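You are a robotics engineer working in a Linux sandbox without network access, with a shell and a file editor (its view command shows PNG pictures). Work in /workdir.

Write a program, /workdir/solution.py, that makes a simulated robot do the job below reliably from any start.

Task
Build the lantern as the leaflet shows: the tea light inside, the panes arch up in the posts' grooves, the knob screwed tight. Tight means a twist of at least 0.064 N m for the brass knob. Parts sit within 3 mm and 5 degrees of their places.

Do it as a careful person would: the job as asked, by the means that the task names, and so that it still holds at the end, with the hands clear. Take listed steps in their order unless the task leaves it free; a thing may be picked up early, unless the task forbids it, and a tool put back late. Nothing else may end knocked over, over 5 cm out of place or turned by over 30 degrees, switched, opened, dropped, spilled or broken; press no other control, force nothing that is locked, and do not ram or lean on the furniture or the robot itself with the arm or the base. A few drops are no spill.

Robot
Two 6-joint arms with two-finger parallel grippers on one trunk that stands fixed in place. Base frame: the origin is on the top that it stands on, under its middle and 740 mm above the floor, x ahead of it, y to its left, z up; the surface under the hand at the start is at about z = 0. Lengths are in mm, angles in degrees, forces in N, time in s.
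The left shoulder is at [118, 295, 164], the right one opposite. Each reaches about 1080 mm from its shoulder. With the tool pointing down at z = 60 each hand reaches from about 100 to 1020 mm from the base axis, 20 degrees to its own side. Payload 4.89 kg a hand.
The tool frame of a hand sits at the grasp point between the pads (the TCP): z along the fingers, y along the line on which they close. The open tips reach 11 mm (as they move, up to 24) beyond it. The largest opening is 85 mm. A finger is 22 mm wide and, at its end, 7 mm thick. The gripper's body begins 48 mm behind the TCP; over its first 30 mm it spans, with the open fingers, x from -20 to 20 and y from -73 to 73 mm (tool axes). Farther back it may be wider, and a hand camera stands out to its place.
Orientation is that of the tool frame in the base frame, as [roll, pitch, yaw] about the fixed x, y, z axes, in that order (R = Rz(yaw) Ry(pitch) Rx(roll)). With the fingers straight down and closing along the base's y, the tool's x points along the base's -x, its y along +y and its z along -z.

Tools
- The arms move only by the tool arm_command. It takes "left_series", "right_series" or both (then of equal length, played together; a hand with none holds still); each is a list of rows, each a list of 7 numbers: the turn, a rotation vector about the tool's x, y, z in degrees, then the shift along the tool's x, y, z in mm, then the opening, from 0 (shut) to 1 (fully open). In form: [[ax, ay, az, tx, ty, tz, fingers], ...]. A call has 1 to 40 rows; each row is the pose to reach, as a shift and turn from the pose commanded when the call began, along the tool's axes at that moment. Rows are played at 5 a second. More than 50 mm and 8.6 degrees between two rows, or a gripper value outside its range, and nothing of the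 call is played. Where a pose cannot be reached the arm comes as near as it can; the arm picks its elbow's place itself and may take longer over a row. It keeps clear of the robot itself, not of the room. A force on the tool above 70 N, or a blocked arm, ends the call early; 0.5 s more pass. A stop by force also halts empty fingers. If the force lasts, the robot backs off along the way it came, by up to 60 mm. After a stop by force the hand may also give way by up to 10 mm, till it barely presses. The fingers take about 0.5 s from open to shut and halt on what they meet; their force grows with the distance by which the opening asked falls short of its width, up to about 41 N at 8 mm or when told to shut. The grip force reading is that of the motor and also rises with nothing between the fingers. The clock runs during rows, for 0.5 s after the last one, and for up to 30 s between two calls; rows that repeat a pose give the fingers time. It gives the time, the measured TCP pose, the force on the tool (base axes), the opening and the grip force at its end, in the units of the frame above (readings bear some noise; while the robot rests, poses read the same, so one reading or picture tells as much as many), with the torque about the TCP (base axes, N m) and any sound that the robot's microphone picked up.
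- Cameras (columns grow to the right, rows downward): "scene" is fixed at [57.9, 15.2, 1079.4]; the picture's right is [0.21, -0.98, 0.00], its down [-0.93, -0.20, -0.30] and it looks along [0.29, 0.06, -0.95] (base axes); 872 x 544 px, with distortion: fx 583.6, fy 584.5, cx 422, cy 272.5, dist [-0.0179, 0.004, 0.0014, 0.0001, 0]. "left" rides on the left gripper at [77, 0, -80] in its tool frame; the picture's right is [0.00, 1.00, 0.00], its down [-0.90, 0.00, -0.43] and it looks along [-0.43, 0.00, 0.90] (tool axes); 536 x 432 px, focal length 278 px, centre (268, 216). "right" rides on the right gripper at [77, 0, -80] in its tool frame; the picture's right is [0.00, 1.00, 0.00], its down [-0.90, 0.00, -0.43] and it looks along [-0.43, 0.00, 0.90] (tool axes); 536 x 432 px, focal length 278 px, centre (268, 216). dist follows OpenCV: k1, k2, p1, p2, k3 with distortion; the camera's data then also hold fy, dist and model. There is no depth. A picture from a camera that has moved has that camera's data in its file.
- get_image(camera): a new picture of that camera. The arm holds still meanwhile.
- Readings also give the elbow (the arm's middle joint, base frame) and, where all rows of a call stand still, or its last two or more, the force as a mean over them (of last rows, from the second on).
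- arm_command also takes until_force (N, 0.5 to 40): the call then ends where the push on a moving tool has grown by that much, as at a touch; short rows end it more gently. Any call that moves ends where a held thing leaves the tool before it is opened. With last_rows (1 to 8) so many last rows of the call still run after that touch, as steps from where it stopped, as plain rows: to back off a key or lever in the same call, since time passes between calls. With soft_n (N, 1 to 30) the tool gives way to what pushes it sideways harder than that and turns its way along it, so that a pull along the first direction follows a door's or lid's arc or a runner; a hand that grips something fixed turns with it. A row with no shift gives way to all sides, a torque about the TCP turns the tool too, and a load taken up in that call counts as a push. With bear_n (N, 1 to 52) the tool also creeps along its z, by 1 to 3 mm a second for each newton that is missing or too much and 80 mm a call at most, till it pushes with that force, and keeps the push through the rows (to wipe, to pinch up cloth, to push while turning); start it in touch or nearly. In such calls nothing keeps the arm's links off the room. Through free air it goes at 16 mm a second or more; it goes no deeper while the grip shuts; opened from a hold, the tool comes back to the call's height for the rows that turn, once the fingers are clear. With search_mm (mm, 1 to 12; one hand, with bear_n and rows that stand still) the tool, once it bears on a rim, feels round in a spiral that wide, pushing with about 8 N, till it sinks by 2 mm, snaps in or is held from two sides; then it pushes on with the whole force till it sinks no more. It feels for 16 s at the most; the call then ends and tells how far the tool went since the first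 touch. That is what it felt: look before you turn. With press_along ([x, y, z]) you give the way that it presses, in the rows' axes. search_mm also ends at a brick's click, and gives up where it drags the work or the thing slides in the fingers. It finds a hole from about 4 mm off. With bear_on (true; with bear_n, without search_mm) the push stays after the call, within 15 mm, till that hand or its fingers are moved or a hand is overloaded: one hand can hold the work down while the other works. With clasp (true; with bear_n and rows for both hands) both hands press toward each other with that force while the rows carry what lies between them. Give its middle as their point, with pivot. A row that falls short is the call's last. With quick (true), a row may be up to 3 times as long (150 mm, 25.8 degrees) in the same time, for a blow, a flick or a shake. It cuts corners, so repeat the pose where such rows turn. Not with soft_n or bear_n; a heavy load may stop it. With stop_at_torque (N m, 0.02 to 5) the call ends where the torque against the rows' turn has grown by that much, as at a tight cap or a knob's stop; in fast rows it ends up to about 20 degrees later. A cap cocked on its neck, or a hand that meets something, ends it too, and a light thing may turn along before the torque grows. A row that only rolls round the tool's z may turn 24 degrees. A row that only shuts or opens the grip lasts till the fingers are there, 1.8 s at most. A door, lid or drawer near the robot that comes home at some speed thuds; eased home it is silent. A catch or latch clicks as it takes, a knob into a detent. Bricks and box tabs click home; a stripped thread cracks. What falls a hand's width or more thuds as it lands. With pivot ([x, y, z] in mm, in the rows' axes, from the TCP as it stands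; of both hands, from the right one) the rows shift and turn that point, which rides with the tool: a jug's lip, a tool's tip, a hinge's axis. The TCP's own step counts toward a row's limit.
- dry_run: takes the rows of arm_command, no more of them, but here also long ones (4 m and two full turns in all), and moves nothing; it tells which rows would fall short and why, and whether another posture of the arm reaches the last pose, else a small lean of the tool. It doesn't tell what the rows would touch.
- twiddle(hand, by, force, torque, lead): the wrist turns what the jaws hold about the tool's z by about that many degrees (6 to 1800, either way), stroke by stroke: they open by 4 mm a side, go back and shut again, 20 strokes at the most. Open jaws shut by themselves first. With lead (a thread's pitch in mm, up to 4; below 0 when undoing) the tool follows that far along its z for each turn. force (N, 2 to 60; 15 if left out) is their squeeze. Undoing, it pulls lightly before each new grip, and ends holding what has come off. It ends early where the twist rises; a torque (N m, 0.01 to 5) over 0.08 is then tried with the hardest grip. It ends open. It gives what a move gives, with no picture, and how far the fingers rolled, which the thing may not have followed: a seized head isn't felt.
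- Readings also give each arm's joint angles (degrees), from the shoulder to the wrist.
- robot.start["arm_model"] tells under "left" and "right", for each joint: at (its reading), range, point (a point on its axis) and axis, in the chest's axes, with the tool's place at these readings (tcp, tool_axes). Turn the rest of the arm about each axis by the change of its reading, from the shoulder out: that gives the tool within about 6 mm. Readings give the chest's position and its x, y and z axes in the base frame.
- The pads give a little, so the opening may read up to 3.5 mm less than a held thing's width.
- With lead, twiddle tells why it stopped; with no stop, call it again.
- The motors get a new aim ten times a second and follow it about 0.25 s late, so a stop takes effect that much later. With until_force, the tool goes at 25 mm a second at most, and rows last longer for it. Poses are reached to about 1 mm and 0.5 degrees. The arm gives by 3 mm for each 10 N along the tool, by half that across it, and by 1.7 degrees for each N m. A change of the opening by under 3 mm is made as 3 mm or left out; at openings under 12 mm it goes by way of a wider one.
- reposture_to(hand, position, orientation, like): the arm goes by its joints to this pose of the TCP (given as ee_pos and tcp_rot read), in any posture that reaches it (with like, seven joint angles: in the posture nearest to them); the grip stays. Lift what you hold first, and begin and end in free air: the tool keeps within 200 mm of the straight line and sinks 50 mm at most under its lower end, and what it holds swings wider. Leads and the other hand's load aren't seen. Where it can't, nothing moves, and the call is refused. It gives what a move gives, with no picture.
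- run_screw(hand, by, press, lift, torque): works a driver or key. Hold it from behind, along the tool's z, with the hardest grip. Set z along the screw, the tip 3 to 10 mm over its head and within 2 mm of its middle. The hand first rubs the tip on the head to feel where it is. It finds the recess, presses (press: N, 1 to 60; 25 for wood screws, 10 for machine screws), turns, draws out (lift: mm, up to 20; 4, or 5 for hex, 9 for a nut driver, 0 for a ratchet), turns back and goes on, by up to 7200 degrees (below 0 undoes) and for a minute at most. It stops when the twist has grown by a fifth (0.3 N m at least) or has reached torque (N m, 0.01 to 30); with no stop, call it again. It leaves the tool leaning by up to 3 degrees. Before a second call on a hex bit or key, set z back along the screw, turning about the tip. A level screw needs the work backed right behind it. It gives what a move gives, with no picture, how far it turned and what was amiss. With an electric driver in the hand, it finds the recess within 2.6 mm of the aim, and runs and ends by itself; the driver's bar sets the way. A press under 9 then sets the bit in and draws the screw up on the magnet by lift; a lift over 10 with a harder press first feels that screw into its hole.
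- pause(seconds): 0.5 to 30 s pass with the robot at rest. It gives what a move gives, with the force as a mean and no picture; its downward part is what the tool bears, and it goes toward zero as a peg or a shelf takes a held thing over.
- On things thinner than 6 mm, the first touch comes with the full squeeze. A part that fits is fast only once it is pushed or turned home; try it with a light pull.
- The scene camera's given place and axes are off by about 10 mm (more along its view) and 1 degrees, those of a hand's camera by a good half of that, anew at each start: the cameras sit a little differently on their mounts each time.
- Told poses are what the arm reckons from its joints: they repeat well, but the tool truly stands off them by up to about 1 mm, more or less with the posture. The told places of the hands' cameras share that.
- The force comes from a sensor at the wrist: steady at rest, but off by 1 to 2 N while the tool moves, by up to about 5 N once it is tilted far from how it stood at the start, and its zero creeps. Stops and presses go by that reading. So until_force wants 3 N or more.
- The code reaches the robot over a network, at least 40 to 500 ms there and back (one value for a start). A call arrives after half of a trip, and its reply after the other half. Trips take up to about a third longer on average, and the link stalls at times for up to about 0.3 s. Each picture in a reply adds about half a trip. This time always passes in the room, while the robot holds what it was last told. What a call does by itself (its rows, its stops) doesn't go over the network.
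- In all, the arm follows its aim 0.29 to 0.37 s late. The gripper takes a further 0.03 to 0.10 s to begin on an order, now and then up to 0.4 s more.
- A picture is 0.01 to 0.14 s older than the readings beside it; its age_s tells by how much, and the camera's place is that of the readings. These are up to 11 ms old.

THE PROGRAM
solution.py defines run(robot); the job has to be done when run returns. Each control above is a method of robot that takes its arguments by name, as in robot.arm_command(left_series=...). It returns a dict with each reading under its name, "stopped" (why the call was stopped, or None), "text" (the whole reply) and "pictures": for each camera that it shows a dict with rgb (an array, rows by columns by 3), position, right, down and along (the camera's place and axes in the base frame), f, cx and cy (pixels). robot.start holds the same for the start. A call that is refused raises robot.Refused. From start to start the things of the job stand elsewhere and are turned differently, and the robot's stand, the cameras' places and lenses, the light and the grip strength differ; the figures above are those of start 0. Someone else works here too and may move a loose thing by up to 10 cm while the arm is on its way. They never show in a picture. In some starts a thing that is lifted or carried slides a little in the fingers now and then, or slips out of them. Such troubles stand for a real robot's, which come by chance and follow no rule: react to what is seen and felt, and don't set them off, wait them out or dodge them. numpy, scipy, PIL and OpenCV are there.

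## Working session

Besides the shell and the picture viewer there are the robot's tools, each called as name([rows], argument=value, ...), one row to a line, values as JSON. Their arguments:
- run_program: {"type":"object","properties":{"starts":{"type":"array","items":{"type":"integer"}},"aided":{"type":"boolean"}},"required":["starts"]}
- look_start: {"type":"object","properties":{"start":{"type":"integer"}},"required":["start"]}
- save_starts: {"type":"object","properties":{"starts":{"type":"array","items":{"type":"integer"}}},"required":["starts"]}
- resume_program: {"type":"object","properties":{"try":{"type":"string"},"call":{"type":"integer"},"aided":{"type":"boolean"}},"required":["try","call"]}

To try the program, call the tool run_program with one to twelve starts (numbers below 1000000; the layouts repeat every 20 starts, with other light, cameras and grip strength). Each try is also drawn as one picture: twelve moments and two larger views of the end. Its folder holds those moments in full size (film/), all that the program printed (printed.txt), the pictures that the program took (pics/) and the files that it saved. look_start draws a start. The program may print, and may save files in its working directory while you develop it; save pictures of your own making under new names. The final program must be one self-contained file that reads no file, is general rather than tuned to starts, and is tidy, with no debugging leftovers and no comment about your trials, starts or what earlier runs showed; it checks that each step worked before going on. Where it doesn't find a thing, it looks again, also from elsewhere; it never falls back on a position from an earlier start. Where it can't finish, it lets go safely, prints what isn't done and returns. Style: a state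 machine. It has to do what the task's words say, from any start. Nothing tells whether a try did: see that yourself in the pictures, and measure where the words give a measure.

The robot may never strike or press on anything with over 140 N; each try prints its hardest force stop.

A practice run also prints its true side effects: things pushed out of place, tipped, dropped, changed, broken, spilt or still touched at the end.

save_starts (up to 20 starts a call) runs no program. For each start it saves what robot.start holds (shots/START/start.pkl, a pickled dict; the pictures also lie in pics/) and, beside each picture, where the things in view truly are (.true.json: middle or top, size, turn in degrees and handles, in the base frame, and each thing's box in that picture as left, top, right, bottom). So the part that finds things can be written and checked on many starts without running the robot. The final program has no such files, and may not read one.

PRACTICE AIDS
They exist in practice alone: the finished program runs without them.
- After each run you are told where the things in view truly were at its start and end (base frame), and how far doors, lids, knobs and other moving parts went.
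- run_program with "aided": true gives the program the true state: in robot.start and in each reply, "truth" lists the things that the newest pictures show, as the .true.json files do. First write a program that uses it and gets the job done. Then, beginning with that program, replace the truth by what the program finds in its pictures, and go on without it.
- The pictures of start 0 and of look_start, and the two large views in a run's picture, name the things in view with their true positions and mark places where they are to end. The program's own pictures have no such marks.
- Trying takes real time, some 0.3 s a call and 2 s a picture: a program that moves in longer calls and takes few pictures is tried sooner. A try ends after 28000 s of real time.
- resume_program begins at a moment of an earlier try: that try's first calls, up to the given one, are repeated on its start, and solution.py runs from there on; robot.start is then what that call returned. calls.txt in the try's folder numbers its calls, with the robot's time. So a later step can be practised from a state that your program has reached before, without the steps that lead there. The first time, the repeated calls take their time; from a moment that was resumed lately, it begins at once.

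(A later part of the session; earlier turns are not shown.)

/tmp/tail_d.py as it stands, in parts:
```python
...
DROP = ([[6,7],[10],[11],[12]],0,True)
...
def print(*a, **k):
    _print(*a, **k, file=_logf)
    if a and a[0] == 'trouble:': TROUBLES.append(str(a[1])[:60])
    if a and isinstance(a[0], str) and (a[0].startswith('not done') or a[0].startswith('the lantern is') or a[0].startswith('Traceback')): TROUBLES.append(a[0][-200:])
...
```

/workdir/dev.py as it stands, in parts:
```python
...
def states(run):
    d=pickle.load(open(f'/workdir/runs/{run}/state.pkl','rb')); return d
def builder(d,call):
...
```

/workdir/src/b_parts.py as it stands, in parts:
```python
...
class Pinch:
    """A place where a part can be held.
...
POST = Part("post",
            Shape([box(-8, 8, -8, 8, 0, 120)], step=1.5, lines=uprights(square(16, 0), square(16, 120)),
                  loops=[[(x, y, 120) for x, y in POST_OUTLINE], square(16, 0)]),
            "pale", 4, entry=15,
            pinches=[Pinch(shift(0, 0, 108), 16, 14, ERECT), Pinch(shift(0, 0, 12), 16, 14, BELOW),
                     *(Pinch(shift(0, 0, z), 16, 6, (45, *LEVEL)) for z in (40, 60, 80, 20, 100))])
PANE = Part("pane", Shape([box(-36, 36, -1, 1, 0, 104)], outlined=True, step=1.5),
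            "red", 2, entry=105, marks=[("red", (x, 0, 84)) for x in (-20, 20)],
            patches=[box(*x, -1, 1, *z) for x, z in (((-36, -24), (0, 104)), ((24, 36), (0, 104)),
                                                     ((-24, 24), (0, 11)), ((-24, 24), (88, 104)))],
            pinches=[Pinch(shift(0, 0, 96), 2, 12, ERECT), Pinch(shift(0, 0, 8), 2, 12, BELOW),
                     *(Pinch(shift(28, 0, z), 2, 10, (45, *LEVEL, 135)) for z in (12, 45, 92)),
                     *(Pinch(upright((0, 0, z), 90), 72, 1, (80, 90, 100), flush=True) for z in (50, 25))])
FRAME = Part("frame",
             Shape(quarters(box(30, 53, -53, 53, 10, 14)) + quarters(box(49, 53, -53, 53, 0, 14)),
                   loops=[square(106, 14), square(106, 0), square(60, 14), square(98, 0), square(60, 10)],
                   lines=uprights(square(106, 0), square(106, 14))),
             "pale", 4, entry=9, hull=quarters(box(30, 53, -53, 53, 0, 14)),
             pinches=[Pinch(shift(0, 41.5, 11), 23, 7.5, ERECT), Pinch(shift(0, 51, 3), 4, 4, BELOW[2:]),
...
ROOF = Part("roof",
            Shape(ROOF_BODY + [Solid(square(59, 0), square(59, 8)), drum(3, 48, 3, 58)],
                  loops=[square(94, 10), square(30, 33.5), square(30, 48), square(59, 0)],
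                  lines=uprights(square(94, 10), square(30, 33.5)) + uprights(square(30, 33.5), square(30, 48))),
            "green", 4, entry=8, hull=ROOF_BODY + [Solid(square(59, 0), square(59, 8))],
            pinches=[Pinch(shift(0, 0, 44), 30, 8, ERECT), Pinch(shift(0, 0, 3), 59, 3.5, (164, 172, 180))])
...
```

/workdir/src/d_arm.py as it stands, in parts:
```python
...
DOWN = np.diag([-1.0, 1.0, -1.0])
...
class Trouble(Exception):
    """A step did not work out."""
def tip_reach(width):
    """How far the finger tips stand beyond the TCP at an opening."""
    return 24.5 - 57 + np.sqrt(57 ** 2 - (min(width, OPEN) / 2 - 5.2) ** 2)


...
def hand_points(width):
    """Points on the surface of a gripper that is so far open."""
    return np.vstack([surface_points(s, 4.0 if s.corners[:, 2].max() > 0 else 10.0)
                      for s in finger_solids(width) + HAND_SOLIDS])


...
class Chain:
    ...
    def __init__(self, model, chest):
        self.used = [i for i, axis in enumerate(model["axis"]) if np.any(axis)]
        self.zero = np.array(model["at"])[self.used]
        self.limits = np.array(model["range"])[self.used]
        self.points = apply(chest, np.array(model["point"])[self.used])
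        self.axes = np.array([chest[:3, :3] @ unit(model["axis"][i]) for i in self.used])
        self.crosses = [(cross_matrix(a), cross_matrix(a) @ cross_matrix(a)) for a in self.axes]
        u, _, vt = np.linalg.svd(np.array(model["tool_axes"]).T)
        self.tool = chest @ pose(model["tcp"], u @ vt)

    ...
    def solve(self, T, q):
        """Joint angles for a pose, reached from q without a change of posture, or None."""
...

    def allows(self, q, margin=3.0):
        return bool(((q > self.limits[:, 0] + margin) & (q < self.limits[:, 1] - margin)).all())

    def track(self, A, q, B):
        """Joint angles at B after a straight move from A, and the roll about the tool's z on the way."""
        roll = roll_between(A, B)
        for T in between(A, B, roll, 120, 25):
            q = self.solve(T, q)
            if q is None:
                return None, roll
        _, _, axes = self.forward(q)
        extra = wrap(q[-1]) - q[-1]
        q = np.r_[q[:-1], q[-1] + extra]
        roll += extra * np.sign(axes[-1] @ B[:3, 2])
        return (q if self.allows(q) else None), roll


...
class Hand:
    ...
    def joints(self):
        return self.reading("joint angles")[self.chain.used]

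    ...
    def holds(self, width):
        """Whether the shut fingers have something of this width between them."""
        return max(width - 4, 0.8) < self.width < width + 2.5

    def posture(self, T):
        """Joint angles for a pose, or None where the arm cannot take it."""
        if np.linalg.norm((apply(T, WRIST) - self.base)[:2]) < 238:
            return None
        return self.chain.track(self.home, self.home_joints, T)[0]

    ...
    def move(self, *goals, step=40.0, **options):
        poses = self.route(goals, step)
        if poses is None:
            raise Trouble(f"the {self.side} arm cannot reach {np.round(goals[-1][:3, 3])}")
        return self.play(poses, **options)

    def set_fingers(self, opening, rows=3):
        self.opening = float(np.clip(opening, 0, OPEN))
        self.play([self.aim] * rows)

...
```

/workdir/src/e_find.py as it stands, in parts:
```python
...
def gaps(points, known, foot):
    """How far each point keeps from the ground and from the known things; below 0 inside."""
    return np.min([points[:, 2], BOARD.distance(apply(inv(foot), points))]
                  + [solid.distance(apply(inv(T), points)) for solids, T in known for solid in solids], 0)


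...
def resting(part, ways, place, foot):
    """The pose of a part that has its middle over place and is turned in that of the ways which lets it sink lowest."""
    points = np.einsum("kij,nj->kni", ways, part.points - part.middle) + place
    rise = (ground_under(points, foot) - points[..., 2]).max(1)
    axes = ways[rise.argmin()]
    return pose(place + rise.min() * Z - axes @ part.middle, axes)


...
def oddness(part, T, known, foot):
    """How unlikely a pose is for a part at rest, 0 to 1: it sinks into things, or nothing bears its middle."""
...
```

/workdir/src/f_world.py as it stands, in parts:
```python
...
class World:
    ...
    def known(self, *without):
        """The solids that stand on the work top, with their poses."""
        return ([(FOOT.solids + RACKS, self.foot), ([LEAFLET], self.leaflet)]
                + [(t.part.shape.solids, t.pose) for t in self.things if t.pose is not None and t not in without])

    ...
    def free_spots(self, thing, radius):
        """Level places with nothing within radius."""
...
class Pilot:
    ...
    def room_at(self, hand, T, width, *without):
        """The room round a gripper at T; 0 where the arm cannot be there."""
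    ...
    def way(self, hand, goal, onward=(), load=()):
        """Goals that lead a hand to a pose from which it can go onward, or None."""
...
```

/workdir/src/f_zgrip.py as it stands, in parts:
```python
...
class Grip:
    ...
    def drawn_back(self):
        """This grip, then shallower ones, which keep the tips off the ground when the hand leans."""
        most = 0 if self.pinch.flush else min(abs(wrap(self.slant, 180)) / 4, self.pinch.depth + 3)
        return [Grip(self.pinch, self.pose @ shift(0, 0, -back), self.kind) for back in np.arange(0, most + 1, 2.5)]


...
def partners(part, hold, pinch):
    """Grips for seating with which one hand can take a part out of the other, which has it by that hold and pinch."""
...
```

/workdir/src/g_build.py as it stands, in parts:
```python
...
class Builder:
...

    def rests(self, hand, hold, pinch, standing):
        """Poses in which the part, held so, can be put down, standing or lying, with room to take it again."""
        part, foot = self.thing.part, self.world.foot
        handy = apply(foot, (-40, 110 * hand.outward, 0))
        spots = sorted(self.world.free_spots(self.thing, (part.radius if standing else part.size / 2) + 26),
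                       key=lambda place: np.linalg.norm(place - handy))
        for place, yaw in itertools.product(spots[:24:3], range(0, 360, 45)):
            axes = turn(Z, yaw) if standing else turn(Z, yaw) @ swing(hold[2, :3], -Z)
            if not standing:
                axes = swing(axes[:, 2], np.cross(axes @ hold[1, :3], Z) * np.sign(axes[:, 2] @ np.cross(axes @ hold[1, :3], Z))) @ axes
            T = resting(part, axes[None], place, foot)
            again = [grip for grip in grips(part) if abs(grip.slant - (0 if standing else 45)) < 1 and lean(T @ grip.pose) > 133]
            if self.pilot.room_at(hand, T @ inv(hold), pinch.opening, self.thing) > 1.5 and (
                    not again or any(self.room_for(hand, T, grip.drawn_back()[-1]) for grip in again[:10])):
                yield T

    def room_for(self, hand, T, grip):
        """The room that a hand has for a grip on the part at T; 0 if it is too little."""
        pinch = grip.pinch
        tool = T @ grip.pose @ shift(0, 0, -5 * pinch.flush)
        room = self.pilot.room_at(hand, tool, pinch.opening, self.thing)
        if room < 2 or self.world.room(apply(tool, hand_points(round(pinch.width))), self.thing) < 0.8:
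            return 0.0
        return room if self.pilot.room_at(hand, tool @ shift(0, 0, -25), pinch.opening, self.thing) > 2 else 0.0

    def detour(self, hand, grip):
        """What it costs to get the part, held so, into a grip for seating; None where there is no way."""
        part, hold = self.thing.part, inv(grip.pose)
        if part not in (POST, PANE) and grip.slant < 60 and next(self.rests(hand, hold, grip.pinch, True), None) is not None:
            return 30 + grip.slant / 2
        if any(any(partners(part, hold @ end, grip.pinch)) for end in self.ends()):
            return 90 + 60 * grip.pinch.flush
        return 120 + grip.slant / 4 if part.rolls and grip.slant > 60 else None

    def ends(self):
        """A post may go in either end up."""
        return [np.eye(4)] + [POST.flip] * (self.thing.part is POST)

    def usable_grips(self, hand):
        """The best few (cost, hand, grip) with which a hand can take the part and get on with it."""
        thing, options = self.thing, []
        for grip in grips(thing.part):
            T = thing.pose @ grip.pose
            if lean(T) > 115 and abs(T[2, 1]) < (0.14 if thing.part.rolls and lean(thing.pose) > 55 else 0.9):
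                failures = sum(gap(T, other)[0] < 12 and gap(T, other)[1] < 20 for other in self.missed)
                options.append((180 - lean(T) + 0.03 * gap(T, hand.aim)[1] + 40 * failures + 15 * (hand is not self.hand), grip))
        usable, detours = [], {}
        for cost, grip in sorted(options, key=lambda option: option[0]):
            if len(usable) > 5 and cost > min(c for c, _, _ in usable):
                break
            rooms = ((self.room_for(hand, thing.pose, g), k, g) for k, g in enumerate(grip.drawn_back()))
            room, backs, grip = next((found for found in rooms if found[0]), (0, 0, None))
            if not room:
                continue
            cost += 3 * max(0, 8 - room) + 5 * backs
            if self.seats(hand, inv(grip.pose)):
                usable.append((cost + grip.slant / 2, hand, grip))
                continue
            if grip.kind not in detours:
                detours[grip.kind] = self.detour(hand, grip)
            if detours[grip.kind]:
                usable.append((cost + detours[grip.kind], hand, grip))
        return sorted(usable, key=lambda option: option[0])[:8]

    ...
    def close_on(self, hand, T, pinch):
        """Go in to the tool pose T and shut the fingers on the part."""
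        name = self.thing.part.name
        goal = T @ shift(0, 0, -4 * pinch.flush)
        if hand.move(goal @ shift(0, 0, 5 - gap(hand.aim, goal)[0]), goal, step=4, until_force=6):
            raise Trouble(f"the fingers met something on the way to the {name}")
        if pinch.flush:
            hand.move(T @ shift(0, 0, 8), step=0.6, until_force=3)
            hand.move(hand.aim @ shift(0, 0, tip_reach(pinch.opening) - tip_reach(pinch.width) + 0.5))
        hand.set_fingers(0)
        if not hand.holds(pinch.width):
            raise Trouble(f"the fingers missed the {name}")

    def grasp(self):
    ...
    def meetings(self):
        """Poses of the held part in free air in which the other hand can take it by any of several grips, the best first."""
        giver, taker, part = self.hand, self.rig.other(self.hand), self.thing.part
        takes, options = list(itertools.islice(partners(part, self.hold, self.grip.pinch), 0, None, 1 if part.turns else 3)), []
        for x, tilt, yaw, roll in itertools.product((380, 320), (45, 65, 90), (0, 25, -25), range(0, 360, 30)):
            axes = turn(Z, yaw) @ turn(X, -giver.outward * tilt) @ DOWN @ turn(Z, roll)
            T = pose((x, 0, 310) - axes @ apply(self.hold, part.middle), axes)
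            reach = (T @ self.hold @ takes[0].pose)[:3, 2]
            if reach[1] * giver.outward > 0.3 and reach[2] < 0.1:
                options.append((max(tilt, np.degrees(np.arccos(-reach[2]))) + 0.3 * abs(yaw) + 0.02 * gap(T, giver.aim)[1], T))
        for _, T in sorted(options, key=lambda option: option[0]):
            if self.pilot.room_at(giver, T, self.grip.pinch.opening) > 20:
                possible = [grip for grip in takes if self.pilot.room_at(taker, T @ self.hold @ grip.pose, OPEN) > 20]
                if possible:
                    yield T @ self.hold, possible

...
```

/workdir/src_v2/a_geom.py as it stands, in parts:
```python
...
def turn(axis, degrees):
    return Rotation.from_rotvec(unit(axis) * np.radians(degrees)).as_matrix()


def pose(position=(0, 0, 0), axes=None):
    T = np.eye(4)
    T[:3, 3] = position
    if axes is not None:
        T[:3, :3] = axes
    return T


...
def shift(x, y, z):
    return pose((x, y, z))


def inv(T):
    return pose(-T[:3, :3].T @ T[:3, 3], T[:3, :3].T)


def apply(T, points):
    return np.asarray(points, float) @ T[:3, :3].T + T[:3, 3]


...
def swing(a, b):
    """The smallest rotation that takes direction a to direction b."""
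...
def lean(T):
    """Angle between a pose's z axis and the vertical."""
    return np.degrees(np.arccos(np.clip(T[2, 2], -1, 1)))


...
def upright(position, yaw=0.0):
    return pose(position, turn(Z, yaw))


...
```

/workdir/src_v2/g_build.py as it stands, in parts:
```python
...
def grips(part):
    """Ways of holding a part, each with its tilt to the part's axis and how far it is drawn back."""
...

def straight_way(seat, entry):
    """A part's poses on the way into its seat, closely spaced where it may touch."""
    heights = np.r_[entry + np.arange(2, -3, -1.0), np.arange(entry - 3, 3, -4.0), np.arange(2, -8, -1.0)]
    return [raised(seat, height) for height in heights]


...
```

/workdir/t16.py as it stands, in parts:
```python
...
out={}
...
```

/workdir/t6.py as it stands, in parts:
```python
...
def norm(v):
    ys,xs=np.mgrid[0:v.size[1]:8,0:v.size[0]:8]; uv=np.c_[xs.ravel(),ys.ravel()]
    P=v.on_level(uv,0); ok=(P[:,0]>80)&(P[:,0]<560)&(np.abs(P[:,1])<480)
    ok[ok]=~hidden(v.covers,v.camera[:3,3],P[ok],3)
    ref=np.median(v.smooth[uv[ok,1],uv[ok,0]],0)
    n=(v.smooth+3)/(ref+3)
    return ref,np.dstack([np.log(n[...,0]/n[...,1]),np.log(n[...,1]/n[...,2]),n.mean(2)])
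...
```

```bash
cd /workdir; cat > drops.sh <<'E'
#!/bin/bash
# the story after each trouble, till the next insert
for r in "$@"; do echo "== $r"; grep -vE "fit |true-held|dry:|twiddle|torque|cpu|^\[recover|^\[find\]|^\[search|forced" $r/log.txt | awk '/^DROP |^trouble/{p=1} /^\[insert\]/{p=0} /^\[/{s=$1} /   at/{if(s!="[examine]"&&s!="[put_down]")next; s=""} p' | sed -E 's/call ([0-9]+) t=[0-9]+ [a-z ]* (left|right)/\1 \2/; s/ +/ /g' | cut -c1-140 | awk '/^\[/{printf "%s ",$0; next}{print}' | head -${N:-30}; echo; done
E
chmod +x drops.sh; ./drops.sh runs/019_start{8,11,12,13}
```

```text
== runs/019_start8
DROP pane 6 of 29 at [ 444.26 -102.47 246.02]
[find_in_rack] 286 right [examine] 292 right  at [489.3 -96.18 19.12] lean 107.5 yaw 108.3 [([490.0, -97.0, 19.0], 108, -77.0)]
[approach] 303 right [grasp] 305 right [carry] 311 right [hand_over] 311 right [carry] 323 left DROP frame 25 of 33 at [305.41 19.15 200.87]
[examine] 418 left  at [225.02 -64.87 15.58] lean 173.6 yaw -119.0 [([225.0, -65.0, 15.0], 174, -61.0)]
[approach] 430 right [grasp] 432 right [carry] 436 right [hand_over] 436 right trouble: the left arm fell short
trouble: the left arm fell short
[carry] 454 right [hand_over] 454 right trouble: the left arm fell short
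[carry] 466 right [hand_over] 466 right trouble: the right arm finds no way aside
[give_up] 477 left [put_down] 477 left  at [379.82 0.57 310.09] lean 89.9 yaw 0.3 [([381.0, 1.0, 310.0], 88, 0.0)]
[finish] 477 left not done: frame, roof, knob

== runs/019_start11
DROP pane 15 of 19 at [383.66 -55.65 245.68]
[find_in_rack] 231 right [examine] 237 right  at [384.45 -61.07 112.87] lean 5.2 yaw 21.2 [([384.0, -62.0, 113.0], 5, -159.0)]
[approach] 247 right [grasp] 249 right [carry] 253 right DROP frame 18 of 28 at [347.75 -91.62 202.71]
[examine] 374 right  at [ 244.53 -141.71 16.15] lean 179.8 yaw -82.3 [([244.0, -142.0, 16.0], 180, -73.0)]
[approach] 384 right [grasp] 386 right [carry] 390 right [hand_over] 390 right trouble: the left arm fell short
[carry] 402 right [hand_over] 402 right trouble: the left arm fell short
[carry] 410 right [hand_over] 410 right trouble: the left arm fell short
[carry] 424 right [give_up] 424 right [put_down] 424 right [finish] 424 right not done: frame, roof, knob

== runs/019_start12
DROP pane 10 of 30 at [383.14 -80.43 246.26]
[find_in_rack] 295 right [examine] 301 right  at [321.2 -44.14 29.54] lean 89.2 yaw 36.8 [([319.0, -45.0, 29.0], 89, -144.0)]
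[approach] 311 right [grasp] 313 right [carry] 319 right [hand_over] 319 right [carry] 331 left DROP frame 2 of 26 at [173.62 59.06 72.75]
[examine] 428 left  at [169.98 59.57 14.55] lean 6.5 yaw -149.7 [([169.0, 59.0, 14.0], 6, 120.0)]
[approach] 437 left [grasp] 439 left [carry] 443 left DROP roof 2 of 14 at [ 169.12 -113.96 84.31]
[examine] 481 right  at [ 149.91 -112.62 33.22] lean 9.9 yaw -105.8 [([148.0, -112.0, 33.0], 10, -106.0)]
[approach] 492 right [grasp] 494 right [carry] 498 right DROP knob 24 of 27 at [328.91 75.89 261.97]
[examine] 535 left  at [333.31 165.27 19.25] lean 137.0 yaw -37.8 [([333.0, 165.0, 19.0], 138, -48.0)]
[approach] 544 left [grasp] 546 left [carry] 550 left [put_down] 550 left trouble: no place to put the knob down
[carry] 551 left [put_down] 551 left trouble: no place to put the knob down
[carry] 552 left [put_down] 552 left trouble: no place to put the knob down
[carry] 553 left [put_down] 553 left trouble: no place to put the knob down
[carry] 554 left [put_down] 554 left trouble: no place to put the knob down
[carry] 555 left [put_down] 555 left trouble: no place to put the knob down
[carry] 556 left [put_down] 556 left trouble: no place to put the knob down
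[give_up] 556 left [put_down] 556 left [finish] 556 left not done: knob

== runs/019_start13
DROP pane 4 of 19 at [ 278.78 -210.12 181.49]
[find_in_rack] 234 right [examine] 241 right  at [ 317.8 -209.69 62.35] lean 46.6 yaw -89.9 [([316.0, -210.0, 62.0], 46, -90.0)]
[approach] 251 right trouble: no way to take hold of the pane
[examine] 256 right  at [ 316.47 -209.63 61.01] lean 46.2 yaw -89.7 [([316.0, -210.0, 62.0], 46, -90.0)]
[approach] 266 right trouble: no way to take hold of the pane
[examine] 271 right  at [ 317.89 -209.73 62.67] lean 46.3 yaw -89.9 [([316.0, -210.0, 62.0], 46, -90.0)]
[approach] 282 right trouble: no way to take hold of the pane
[give_up] 282 right [finish] 282 right not done: pane, pane, pane, pane, frame, roof, knob
```

```bash
cd /workdir && grep -A26 "hand_over\] call 390" runs/019_start11/log.txt | cut -c1-330; sed -n '390,403p' runs/019_start11/calls.txt | tr '\n' ';'; ./drops.sh runs/019_start{9,10}
```

```text
[hand_over] call 390 t=660 frame right
   dry: right hand would fall short: row 6, 7 (row 6: the arm can't take that pose from this posture; short by 12.0 mm and 6.0 degrees; another posture of the
   dry: right hand would fall short: row 6 (row 6: the arm can't take that pose from this posture; short by 12.0 mm and 6.0 degrees; another posture of the ar
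   dry: left hand would fall short: row 4 (row 4: the arm can't take that pose from this posture; short by 28.0 mm and 1.0 degrees; another posture of the arm
trouble: the left arm fell short
[recover] call 399 t=680 frame right
[carry] call 402 t=685 frame right
[hand_over] call 402 t=685 frame right
   dry: left hand would fall short: row 4 (row 4: the arm can't take that pose from this posture; short by 27.0 mm and 1.0 degrees; another posture of the arm
trouble: the left arm fell short
[recover] call 407 t=691 frame right
[carry] call 410 t=696 frame right
[hand_over] call 410 t=696 frame right
   dry: left hand would fall short: row 3, 4 (row 3: the arm can't take that pose from this posture; short by 4.0 mm and 2.0 degrees; another posture of the a
   dry: left hand would fall short: row 5 (row 5: the arm can't take that pose from this posture; short by 3.0 mm and 1.0 degrees; another posture of the arm 
     true-held [-0.38  0.49  1.05] tilt 91 vs 89.8 w 4.3
     fit check_hold pic 113 [-0.16  0.29  0.95 -0.2   0.04  0.04] sup 0.54/629 sd [0.05 0.04 0.11 0.08 0.09 0.04]
     fit check_hold pic 113 [-0.87  0.23  2.73 -0.14  0.38  0.22] sup 0.50/632 sd [0.06 0.03 0.14 0.08 0.1  0.04]
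trouble: the left arm fell short
[recover] call 419 t=706 frame right
[carry] call 424 t=716 frame right
[give_up] call 424 t=716 frame right
[put_down] call 424 t=716 frame right
[finish] call 424 t=716 frame right
not done: frame, roof, knob
calls 424 pictures 114 cpu 101 real 1105
390 660.1 s arm_command;391 660.5 s dry_run;392 660.9 s dry_run;393 661.4 s dry_run;394 667.6 s arm_command;395 672.5 s arm_command;396 675.2 s arm_command;397 675.5 s dry_run;398 675.9 s dry_run;399 679.9 s arm_command;400 681.5 s arm_command;401 681.7 s dry_run;402 685.1 s arm_command;403 685.4 s dry_run;== runs/019_start9
DROP pane 1 of 12 at [ 399.4 -158.79 85.5 ]
[find_in_rack] 301 right [approach] 304 right [grasp] 306 right [carry] 310 right DROP frame 27 of 32 at [284.97 3.06 195.42]
[examine] 407 left  at [174.11 -21.66 15.13] lean 173.5 yaw -74.9 [([174.0, -22.0, 15.0], 173, -111.0)]
[approach] 418 right [grasp] 420 right [carry] 424 right [hand_over] 424 right [carry] 442 left DROP roof 5 of 18 at [ 242.79 -271.56 185.6 ]
[examine] 480 right  at [ 242.89 -271.37 38.28] lean 0.3 yaw 88.7 [([243.0, -272.0, 38.0], 0, -91.0)]
[approach] 491 right [grasp] 493 right [carry] 497 right DROP knob 3 of 13 at [210.04 153.4 119.05]
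[examine] 534 left  at [210.53 153.36 22.61] lean 0.1 yaw -0.6 [([211.0, 152.0, 22.0], 0, 1.0)]
[approach] 544 left [grasp] 546 left [carry] 550 left 
== runs/019_start10
DROP pane 9 of 30 at [ 387.44 -139.08 246.07]
[find_in_rack] 266 right [examine] 272 right  at [ 320.35 -134.32 28.47] lean 90.8 yaw 77.1 [([320.0, -134.0, 28.0], 90, -102.0)]
[approach] 282 right [grasp] 284 right trouble: the right arm fell short
trouble: the right arm fell short
[examine] 298 right  at [ 323.99 -126.35 28.55] lean 90.5 yaw 74.6 [([324.0, -125.0, 28.0], 90, -104.0)]
[approach] 309 right [grasp] 311 right [carry] 317 right [hand_over] 317 right [carry] 329 left DROP frame 10 of 18 at [290.18 -89.29 201.14]
[examine] 424 right  at [ 215.01 -103.43 16.24] lean 179.6 yaw 33.4 [([215.0, -102.0, 16.0], 180, -37.0)]
[approach] 434 right [grasp] 436 right [carry] 440 right [hand_over] 440 right  STOP arm_command stopped in row 23 (right hand): the held thing left the tool; the commanded pose is now the measured one [ 239.11 -126.98 
trouble: stopped in row 23 (right hand): the held thing left the tool; the commanded pose is now the measured one
[examine] 449 right  at [221.83 -46.32 24.17] lean 167.9 yaw 164.7 [([222.0, -45.0, 24.0], 168, -162.0)]
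[approach] 459 right [grasp] 461 right [carry] 465 right [hand_over] 465 right [carry] 478 left DROP roof 9 of 18 at [ 272.27 -178.98 185.92]
[examine] 516 right  at [ 274.16 -187.59 42.76] lean 7.5 yaw -53.8 [([274.0, -187.0, 43.0], 8, -54.0)]
[approach] 526 right [grasp] 528 right [carry] 532 right DROP knob 5 of 15 at [450.21 239.26 190.64]
[examine] 569 left  at [451.53 238.51 21.41] lean 0.6 yaw 76.7 [([451.0, 239.0, 22.0], 0, 4.0)]
[approach] 579 left [grasp] 581 left [carry] 585 left 
```

View /workdir/runs/019_start11/film.png

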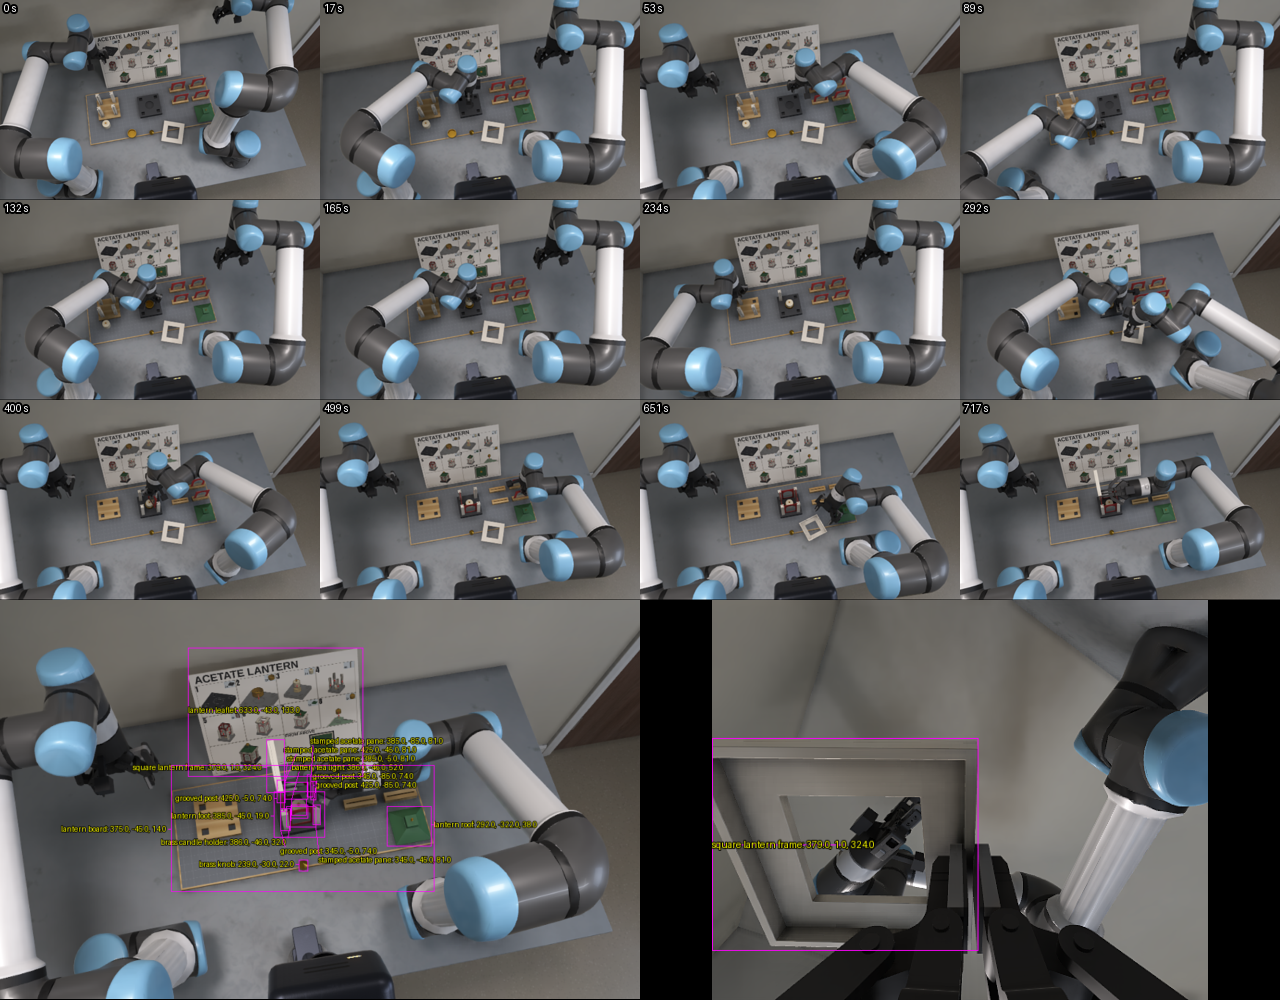

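```bash
cd /workdir && cat > t28.py <<'E'
from dev import *
for run in ('019_start11','019_start8','019_start10'):
    d=states(run)
    for call,(name,_,n) in sorted(d['saved'].items()):
        if name=='recover':
            b=builder(d,call); r=b.rig.read
            extra=[l[:330] for l in r['text'].split('\n') if not l.startswith(('left_','right_','chest','time'))]
            if any('short' in l for l in extra) or 1: print(run,call,[h.joints.round().tolist() for h in b.rig.hands],extra)
print(b.rig.hands[0].chain.limits)
for run,calls in (('019_start9',(442,)),('019_start10',(329,478)),('019_start8',(323,)),('019_start12',(331,))):
    d=states(run)
    for call in calls:
        n=d['saved'][call][2]; s=d['shots'][n-1]; b=builder(d,call)
        print(run,call,[(T[:3,3].round(),T[:3,2].round(2),h.posture(T).round()) for T,h in zip(s['tools'],b.rig.hands)])
E
python3 t28.py
```

```text
019_start11 229 [[0.0, -18.0, 91.0, 59.0, 90.0, 0.0], [32.0, -3.0, 99.0, 96.0, 90.0, 10.0]] ["right joints allow a turn about the tool's z of: [160.0, -180.0]", 'heard: thud']
019_start11 369 [[0.0, -18.0, 91.0, 58.0, 90.0, -0.0], [37.0, -11.0, 119.0, 110.0, 92.0, -32.0]] ["right joints allow a turn about the tool's z of: [200.0, -140.0]"]
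019_start11 399 [[-3.0, -16.0, 115.0, 39.0, 3.0, -89.0], [4.0, -8.0, 128.0, 33.0, -4.0, 152.0]] ["left hand out of reach, approached as far as the arm can: row 15 (row 15: the arm can't take that pose from this posture; short by 3.0 mm and 1.0 degrees)", "left joints allow a turn about the tool's z of: [90.0, -270.0]"]
019_start11 407 [[-3.0, -15.0, 113.0, 33.0, 3.0, -94.0], [4.0, -6.0, 127.0, 27.0, -4.0, 146.0]] ["left hand out of reach, approached as far as the arm can: row 15 (row 15: the arm can't take that pose from this posture; short by 3.0 mm and 1.0 degrees)", "left joints allow a turn about the tool's z of: [90.0, -280.0]"]
019_start11 419 [[0.0, -17.0, 127.0, 54.0, 1.0, 92.0], [4.0, -8.0, 129.0, 33.0, -4.0, 152.0]] ["left hand out of reach, approached as far as the arm can: row 5 (row 5: the arm can't take that pose from this posture; short by 6.0 mm and 0.0 degrees)", "left joints allow a turn about the tool's z of: [360.0, -120.0]"]
019_start8 284 [[-17.0, -21.0, 93.0, 58.0, 95.0, -16.0], [24.0, -1.0, 98.0, 97.0, 90.0, 106.0]] ["right joints allow a turn about the tool's z of: [70.0, -280.0]", 'heard: thud']
019_start8 411 [[-17.0, -21.0, 93.0, 58.0, 94.0, -17.0], [41.0, 2.0, 107.0, 109.0, 90.0, -15.0]] ["right joints allow a turn about the tool's z of: [190.0, -160.0]"]
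019_start8 447 [[-0.0, -7.0, 134.0, 71.0, 1.0, -56.0], [3.0, 14.0, 130.0, 236.0, 3.0, 92.0]] ["left hand out of reach, approached as far as the arm can: row 3 (row 3: the arm can't take that pose from this posture; short by 3.0 mm and 0.0 degrees)", "left joints allow a turn about the tool's z of: [200.0, -210.0]"]
019_start8 449 [[-0.0, -7.0, 134.0, 71.0, 1.0, -56.0], [3.0, 14.0, 130.0, 236.0, 3.0, 92.0]] ["left hand out of reach, approached as far as the arm can: row 1 (row 1: the arm can't take that pose from this posture; short by 9.0 mm and 1.0 degrees)", "left joints allow a turn about the tool's z of: [170.0, -300.0]"]
019_start8 461 [[-0.0, -6.0, 131.0, 61.0, 1.0, -65.0], [3.0, 14.0, 130.0, 236.0, 3.0, 92.0]] ["left hand out of reach, approached as far as the arm can: row 3 (row 3: the arm can't take that pose from this posture; short by 4.0 mm and 0.0 degrees)", "left joints allow a turn about the tool's z of: [200.0, -280.0]"]
019_start10 264 [[-8.0, -20.0, 93.0, 58.0, 92.0, -8.0], [23.0, -11.0, 106.0, 95.0, 90.0, 89.0]] ["right joints allow a turn about the tool's z of: [80.0, -260.0]", 'heard: thud']
019_start10 289 [[-8.0, -20.0, 93.0, 58.0, 92.0, -8.0], [25.0, 2.0, 136.0, 140.0, 90.0, 37.0]] ["right joints allow a turn about the tool's z of: [130.0, -210.0]"]
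019_start10 292 [[-8.0, -20.0, 93.0, 58.0, 92.0, -8.0], [25.0, -2.0, 135.0, 133.0, 90.0, 37.0]] ["right joints allow a turn about the tool's z of: [130.0, -210.0]"]
019_start10 419 [[-8.0, -20.0, 93.0, 58.0, 92.0, -8.0], [42.0, -10.0, 118.0, 108.0, 90.0, 5.0]] ["right joints allow a turn about the tool's z of: [170.0, -180.0]"]
019_start10 444 [[-8.0, -20.0, 93.0, 58.0, 92.0, -8.0], [9.0, -42.0, 135.0, 98.0, 58.0, -6.0]] ["right joints allow a turn about the tool's z of: [180.0, -170.0]", 'heard: thud', 'stopped in row 23 (right hand): the held thing left the tool; the commanded pose is now the measured one']
019_start10 511 [[-8.0, -20.0, 93.0, 58.0, 92.0, -8.0], [29.0, -25.0, 127.0, 102.0, 96.0, 89.0]] ["right joints allow a turn about the tool's z of: [80.0, -260.0]", 'heard: thud']
019_start10 564 [[7.0, -8.0, 118.0, 110.0, 90.0, -26.0], [-7.0, -20.0, 93.0, 58.0, 92.0, -6.0]] ["left joints allow a turn about the tool's z of: [140.0, -200.0]", 'heard: thud']
[[-170.  170.]
 [ -95.  112.]
 [   2.  164.]
 [ -66.  273.]
 [-170.  170.]
 [-175.  175.]]
019_start9 442 [(array([354.,  60., 310.]), array([-0.28, -0.96,  0.  ]), array([ -1.,   1., 116.,  27.,  17.,  -0.])), (array([379., -25., 259.]), array([ 0.,  1., -0.]), array([  3.,  29., 134., 250.,   3., -93.]))]
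019_start10 329 [(array([380.,  67., 377.]), array([-0.  , -0.7 , -0.71]), array([  8., -20., 114., 102.,  46.,  12.])), (array([380., -30., 301.]), array([-0.  ,  0.71, -0.71]), array([ 14., -14., 123., 123.,  47., -71.]))]
019_start10 478 [(array([394.,  49., 269.]), array([-0.28, -0.96, -0.  ]), array([  1.,  10., 113.,  34.,  15., -89.])), (array([378., -25., 361.]), array([ 0.,  1., -0.]), array([  3.,  12., 132., 231.,   3.,  87.]))]
019_start8 323 [(array([381.,  77., 364.]), array([ 0.  , -0.82, -0.58]), array([  2., -22., 121., 102.,  35.,   4.])), (array([380., -12., 319.]), array([ 0.  ,  0.71, -0.7 ]), array([ 17., -13., 120., 124.,  47., -67.]))]
019_start12 331 [(array([379.,  67., 377.]), array([-0.  , -0.7 , -0.71]), array([  8., -20., 114., 102.,  46.,  11.])), (array([379., -30., 301.]), array([-0.  ,  0.71, -0.71]), array([ 14., -14., 123., 123.,  47., -70.]))]
```

```bash
cd /workdir && python3 - <<'E'
def sub(f,a,b,n=1):
    s=open(f).read(); assert s.count(a)>=1,(f,a); open(f,'w').write(s.replace(a,b,n))
d='src/d_arm.py'; g='src/g_build.py'; p='src/b_parts.py'
sub(d,'''        self.limits = np.array(model["range"])[self.used]
''','''        self.limits = np.array(model["range"], float)[self.used]
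        self.limits[4] = 15, 165          # clear of the wrist's singular poses
''')
sub(d,'''    def allows(self, q, margin=3.0):
        return bool(((q > self.limits[:, 0] + margin) & (q < self.limits[:, 1] - margin)).all())
''','''    def allows(self, q, margin=3.0):
        """Whether the angles of the first joints, or of all, lie in their ranges."""
        low, high = self.limits[:len(q)].T
        return bool(((q > low + margin) & (q < high - margin)).all())
''')
sub(d,'''            if q is None:
                return None, roll
        _, _, axes''','''            if q is None or not self.allows(q[:-1]):
                return None, roll
        _, _, axes''')
sub(g,"(45, 65, 90), (0, 25, -25), range(0, 360, 30)):","(45, 65, 90), (0, 30, -30), range(0, 360, 30)):")
sub(g,"reach[2] < 0.1:","reach[2] < 0.5:")
sub(g,'''            hand.move(T @ shift(0, 0, 8), step=0.6, until_force=3)
            hand.move(hand.aim @ shift(0, 0, tip_reach(pinch.opening) - tip_reach(pinch.width) + 0.5))
        hand.set_fingers(0)
        if not hand.holds(pinch.width):
            raise Trouble(f"the fingers missed the {name}")
''','''            hand.move(T @ shift(0, 0, 6), step=0.6, until_force=3)
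            hand.move(hand.aim @ shift(0, 0, tip_reach(pinch.opening) - tip_reach(pinch.width) + 0.5))
        for opening in (pinch.width - 10, 0)[not pinch.flush:]:
            hand.set_fingers(opening)
            if not hand.holds(pinch.width):
                raise Trouble(f"the fingers missed the {name}")
''')
sub(p,'''                     *(Pinch(upright((0, 0, z), 90), 72, 1, (80, 90, 100), flush=True) for z in (50, 25))])''',
'''                     *(Pinch(upright((0, 0, z), 90), 72, 1, (80, 90, 100), flush=True) for z in (50, 25)),
                     *(Pinch(upright((0, 0, z), 90), 72, 5, (25, 45, 65, 115, 135, 155)) for z in (80, 52, 24))])''')
s=open(g).read()
a=s.index('    def rests('); b=s.index('    def room_for(')
s=s[:a]+'''    def rests(self, hand, hold, pinch, standing):
        """Poses in which the part, held so, can be put down, standing or lying, with room to take it again."""
        part, foot = self.thing.part, self.world.foot
        handy = apply(foot, (-40, 110 * hand.outward, 0))
        spots = sorted(self.world.free_spots(self.thing, (part.radius if standing else part.size / 2) + 26),
                       key=lambda place: np.linalg.norm(place - handy))
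        again = [grip.drawn_back()[-1] for grip in grips(part) if grip.slant < 1] if standing else []
        for axes in [np.eye(3)] if standing else lying_down(part, hold):
            hand_low = apply(pose(axes=axes) @ inv(hold), hand_points(round(pinch.width)))[:, 2].min()
            if hand_low < (part.points @ axes[2]).min() + 1.5:
                continue
            for place, yaw in itertools.product(spots[:24:3], range(0, 360, 45)):
                T = resting(part, (turn(Z, yaw) @ axes)[None], place, foot)
                if self.pilot.room_at(hand, T @ inv(hold), pinch.opening, self.thing) > 1.5 and (
                        not again or any(self.room_for(hand, T, grip) for grip in again[:12])):
                    yield T

'''+s[b:]
a=s.index('    def detour('); b=s.index('    def ends(')
s=s[:a]+'''    def detour(self, hand, grip):
        """What it costs to get the part, held so, into a grip for seating; None where there is no way."""
        part, hold = self.thing.part, inv(grip.pose)

        def can_rest(standing):
            return next(self.rests(hand, hold, grip.pinch, standing), None) is not None

        if part not in (POST, PANE) and grip.slant < 60 and can_rest(True):
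            return 30 + grip.slant / 2
        if any(any(partners(part, hold @ end, grip.pinch)) for end in self.ends()):
            return 90 + 60 * grip.pinch.flush
        return 250 if part not in (FRAME, ROOF) and can_rest(False) else None

'''+s[b:]
s=s.replace('''            if grip.kind not in detours:
                detours[grip.kind] = self.detour(hand, grip)
            if detours[grip.kind]:
                usable.append((cost + detours[grip.kind], hand, grip))
''','''            if (grip.kind, backs) not in detours:
                detours[grip.kind, backs] = self.detour(hand, grip)
            if detours[grip.kind, backs]:
                usable.append((cost + detours[grip.kind, backs], hand, grip))
''')
open(g,'w').write(s)
sub('src/f_zgrip.py','''def straight_way''','''def lying_down(part, hold):
    """Attitudes in which a part, held so, can be let go to lie on its side, the flattest first."""
    upright_hand = DOWN @ hold[:3, :3]
    axis = upright_hand[:, 2]
    level = swing(axis, X if abs(axis[2]) > 0.99 else axis * (1, 1, 0)) @ upright_hand
    if part is PANE:
        level = swing(level[:, 1], Z * np.sign(level[2, 1] + 1e-9)) @ level
    across = np.cross(level[:, 2], Z)
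    return [turn(across, a) @ level for a in (0, 15, -15, 30, -30)[:3 if part.rolls else 5]]


def straight_way''')
E
cat > t29.py <<'E'
# planning of regrasps with a robot that only has kinematics
from dev import *
def fake(b):
    for h in b.rig.hands:
        def play(poses,h=h,**o):
            q=h.joints
            for T in poses:
                q2=h.chain.solve(T,q); assert q2 is not None; q=q2
            h.aim=poses[-1]; T=inv(h.bias)@h.aim; r=b.rig.read
            r[h.side+'_ee_pos']=T[:3,3]; r[h.side+'_tcp_rot']=Rotation.from_matrix(T[:3,:3]).as_euler('xyz',degrees=True)
            j=np.array(r[h.side+'_joint angles']); j[h.chain.used]=q; r[h.side+'_joint angles']=j
            r[h.side+'_grip_width']=h.opening if h.opening>1 else b.w
            return False
        h.play=play; h.look=lambda:None
        h.chain.limits=h.chain.limits.astype(float); h.chain.limits[4]=15,165
    b.look_again=lambda:None; b.check_hold=lambda v:None
    co=b.close_on
    def close_on(hand,T,pinch):
        b.w=pinch.width; hand.move(T); hand.set_fingers(0)
    b.close_on=close_on; b.refusals=0
    return b
grooves_forward=lambda v,T:T
import dev; dev.grooves_forward=grooves_forward
def story(b):
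    st=b.approach; out=[]; t=time.time()
    for k in range(14):
        try: nx=st()
        except Trouble as e: out.append('TROUBLE '+str(e)); break
        n=nx.__name__
        if n=='grasp': out.append('%s%s/%.0f'%(b.hand.side[0],b.grip.kind,180-lean(b.thing.pose@b.grip.pose)))
        if n=='hand_over': out.append('pass')
        if n=='insert': out.append('OK'); break
        if n=='find':
            T=b.thing.pose; part=b.thing.part; out.append('down%.0f'%lean(T))
            if lean(T)>10:
                R=swing(T[:3,2],T[:3,2]*(1,1,0))@T[:3,:3]
                if not part.rolls:
                    ax=R[:,1] if part is PANE or abs(R[2,1])>abs(R[2,0]) else R[:,0]; R=swing(ax,Z*np.sign(ax[2]))@R
                b.thing.pose=resting(part,R[None],apply(T,part.middle),b.world.foot)
            nx=b.approach
        st=nx
    return ' '.join(out)+' t%.0f'%(time.time()-t)
ATT={'knob':[turn(Y,90),turn(Y,139)],'tea light':[turn(Y,90)],'candle holder':[turn(Y,90),turn(Y,180)],'post':[turn(Y,90)],'pane':[turn(X,90)],'frame':[turn(X,180)],'roof':[turn(X,130)]}
if __name__=='__main__':
  rng=np.random.default_rng(int(sys.argv[1])); names=sys.argv[3:]
  for k in range(int(sys.argv[2])):
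    run=rng.choice(['019_start9','019_start10','019_start12','018_start6','018_start4','018_start1']); d=states(run)
    for name in names:
      call=next(c for c,(nm,_,n) in sorted(d['saved'].items()) if nm=='approach' and builder(d,c).thing.part.name==name)
      for A in ATT[name]:
        b=fake(builder(d,call)); th=b.thing; th.stand=None; th.fallen=True; part=th.part
        while 1:
            p=apply(b.world.foot,(rng.uniform(-200,130),rng.uniform(-300,300),0))*(1,1,0)
            T=resting(part,(turn(Z,rng.uniform(0,360))@A)[None],p,b.world.foot)
            if p[0]>130 and gaps(apply(T,part.points),b.world.known(th),b.world.foot).min()>-0.1 and oddness(part,T,b.world.known(th),b.world.foot)<0.3 and apply(T,part.points)[:,2].min()<10: break
        th.pose=T
        print(run[4:],name,'lean %.0f'%lean(T),'at',p[:2].round(),'rel',apply(inv(b.world.foot),p)[:2].round(),'yaw %.0f'%np.degrees(np.arctan2(T[1,2],T[0,2])),story(b),flush=True)
E
(timeout 560 python3 t29.py 1 5 knob "tea light" "candle holder" > /tmp/a.txt 2>&1 &); timeout 560 python3 t29.py 2 6 post pane frame roof; sleep 20; cat /tmp/a.txt
```

```text
start1 post lean 90 at [283. 243.] rel [-101.  189.] yaw 33 l(2, 0, -90.0)/0 pass OK t6
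start1 pane lean 90 at [247. -38.] rel [-138.  -92.] yaw 94 TROUBLE no way to take hold of the pane t1
start1 frame lean 180 at [245. 117.] rel [-140.   62.] yaw -49 r(1, 180, -180.0)/0 pass OK t2
start1 roof lean 130 at [ 283. -239.] rel [-102. -294.] yaw -152 r(1, 0, -164.0)/34 pass OK t1
start10 post lean 90 at [ 138. -207.] rel [-198. -211.] yaw 76 l(5, 0, 90.0)/0 pass OK t4
start10 pane lean 90 at [229. 250.] rel [-106.  246.] yaw -104 r(5, 0, -90.0)/0 pass OK t2
start10 frame lean 180 at [219.  77.] rel [-116.   72.] yaw 49 r(1, 0, -180.0)/0 pass OK t1
start10 roof lean 130 at [ 231. -232.] rel [-105. -237.] yaw -89 r(1, 0, -164.0)/34 pass OK t1
start9 post lean 90 at [ 356. -171.] rel [  21. -177.] yaw 93 TROUBLE no way to take hold of the post t0
start9 pane lean 90 at [ 214. -202.] rel [-120. -208.] yaw 51 TROUBLE no way to take hold of the pane t0
start9 frame lean 180 at [224. 135.] rel [-111.  129.] yaw -5 r(1, 0, -180.0)/0 pass OK t1
start9 roof lean 130 at [ 252. -180.] rel [ -83. -186.] yaw 81 TROUBLE no way to take hold of the roof t1
start1 post lean 90 at [244. 234.] rel [-140.  179.] yaw -139 l(3, 0, 90.0)/0 pass OK t6
start1 pane lean 90 at [278. 339.] rel [-107.  284.] yaw 34 r(5, 0, 90.0)/0 pass OK t2
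start1 frame lean 180 at [241. -30.] rel [-144.  -85.] yaw -58 r(1, 180, -180.0)/0 pass OK t1
start1 roof lean 130 at [ 235. -219.] rel [-150. -273.] yaw 134 r(1, 0, -164.0)/34 pass OK t1
start10 post lean 90 at [215.  20.] rel [-120.   16.] yaw 153 l(2, 0, 90.0)/0 pass OK t5
start10 pane lean 90 at [ 188. -188.] rel [-147. -193.] yaw 20 r(6, 0, 90.0)/0 pass OK t1
start10 frame lean 180 at [195. 147.] rel [-140.  143.] yaw -25 r(1, 0, -180.0)/0 pass OK t1
start10 roof lean 130 at [ 235. -262.] rel [-101. -266.] yaw -178 r(1, 0, 172.0)/42 pass OK t1
start12 post lean 90 at [255. 149.] rel [-80.  94.] yaw 78 l(6, 0, 90.0)/0 pass OK t5
start12 pane lean 90 at [234. 322.] rel [-100.  267.] yaw -51 r(5, 0, 90.0)/0 pass OK t2
start12 frame lean 180 at [238. 190.] rel [-97. 135.] yaw -52 l(1, 180, -180.0)/0 pass TROUBLE the left arm cannot reach [338.  73. 259.] t1
start12 roof lean 130 at [ 289. -102.] rel [ -47. -158.] yaw -30 TROUBLE no way to take hold of the roof t0
start12 knob lean 90 at [ 450. -157.] rel [ 114. -214.] yaw -18 l(1, 0, 90.0)/0 down90 l(1, 0, 90.0)/0 down90 l(1, 0, 90.0)/0 down90 l(1, 0, 90.0)/0 t38
start12 knob lean 139 at [239.   9.] rel [-97. -46.] yaw -62 TROUBLE no way to take hold of the knob t0
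start12 tea light lean 90 at [222. 205.] rel [-113.  150.] yaw 101 l(1, 0, 125.0)/35 pass OK t9
start12 candle holder lean 90 at [295. 344.] rel [-40. 288.] yaw -14 l(1, 0, -90.0)/0 pass OK t2
start12 candle holder lean 180 at [188. 337.] rel [-147.  282.] yaw -174 l(2, 0, -148.0)/32 pass TROUBLE no place to put the candle holder down t16/workdir/src/f_world.py:135: UserWarning: Gimbal lock detected. Setting third angle to zero since it is not possible to uniquely determine all angles.
  hand.move(*goals)
/workdir/src/g_build.py:463: UserWarning: Gimbal lock detected. Setting third angle to zero since it is not possible to uniquely determine all angles.
  giver.set_fingers(spare)
/workdir/src/g_build.py:464: UserWarning: Gimbal lock detected. Setting third angle to zero since it is not possible to uniquely determine all angles.
  giver.move(giver.aim @ shift(0, 0, -60), step=10)
```

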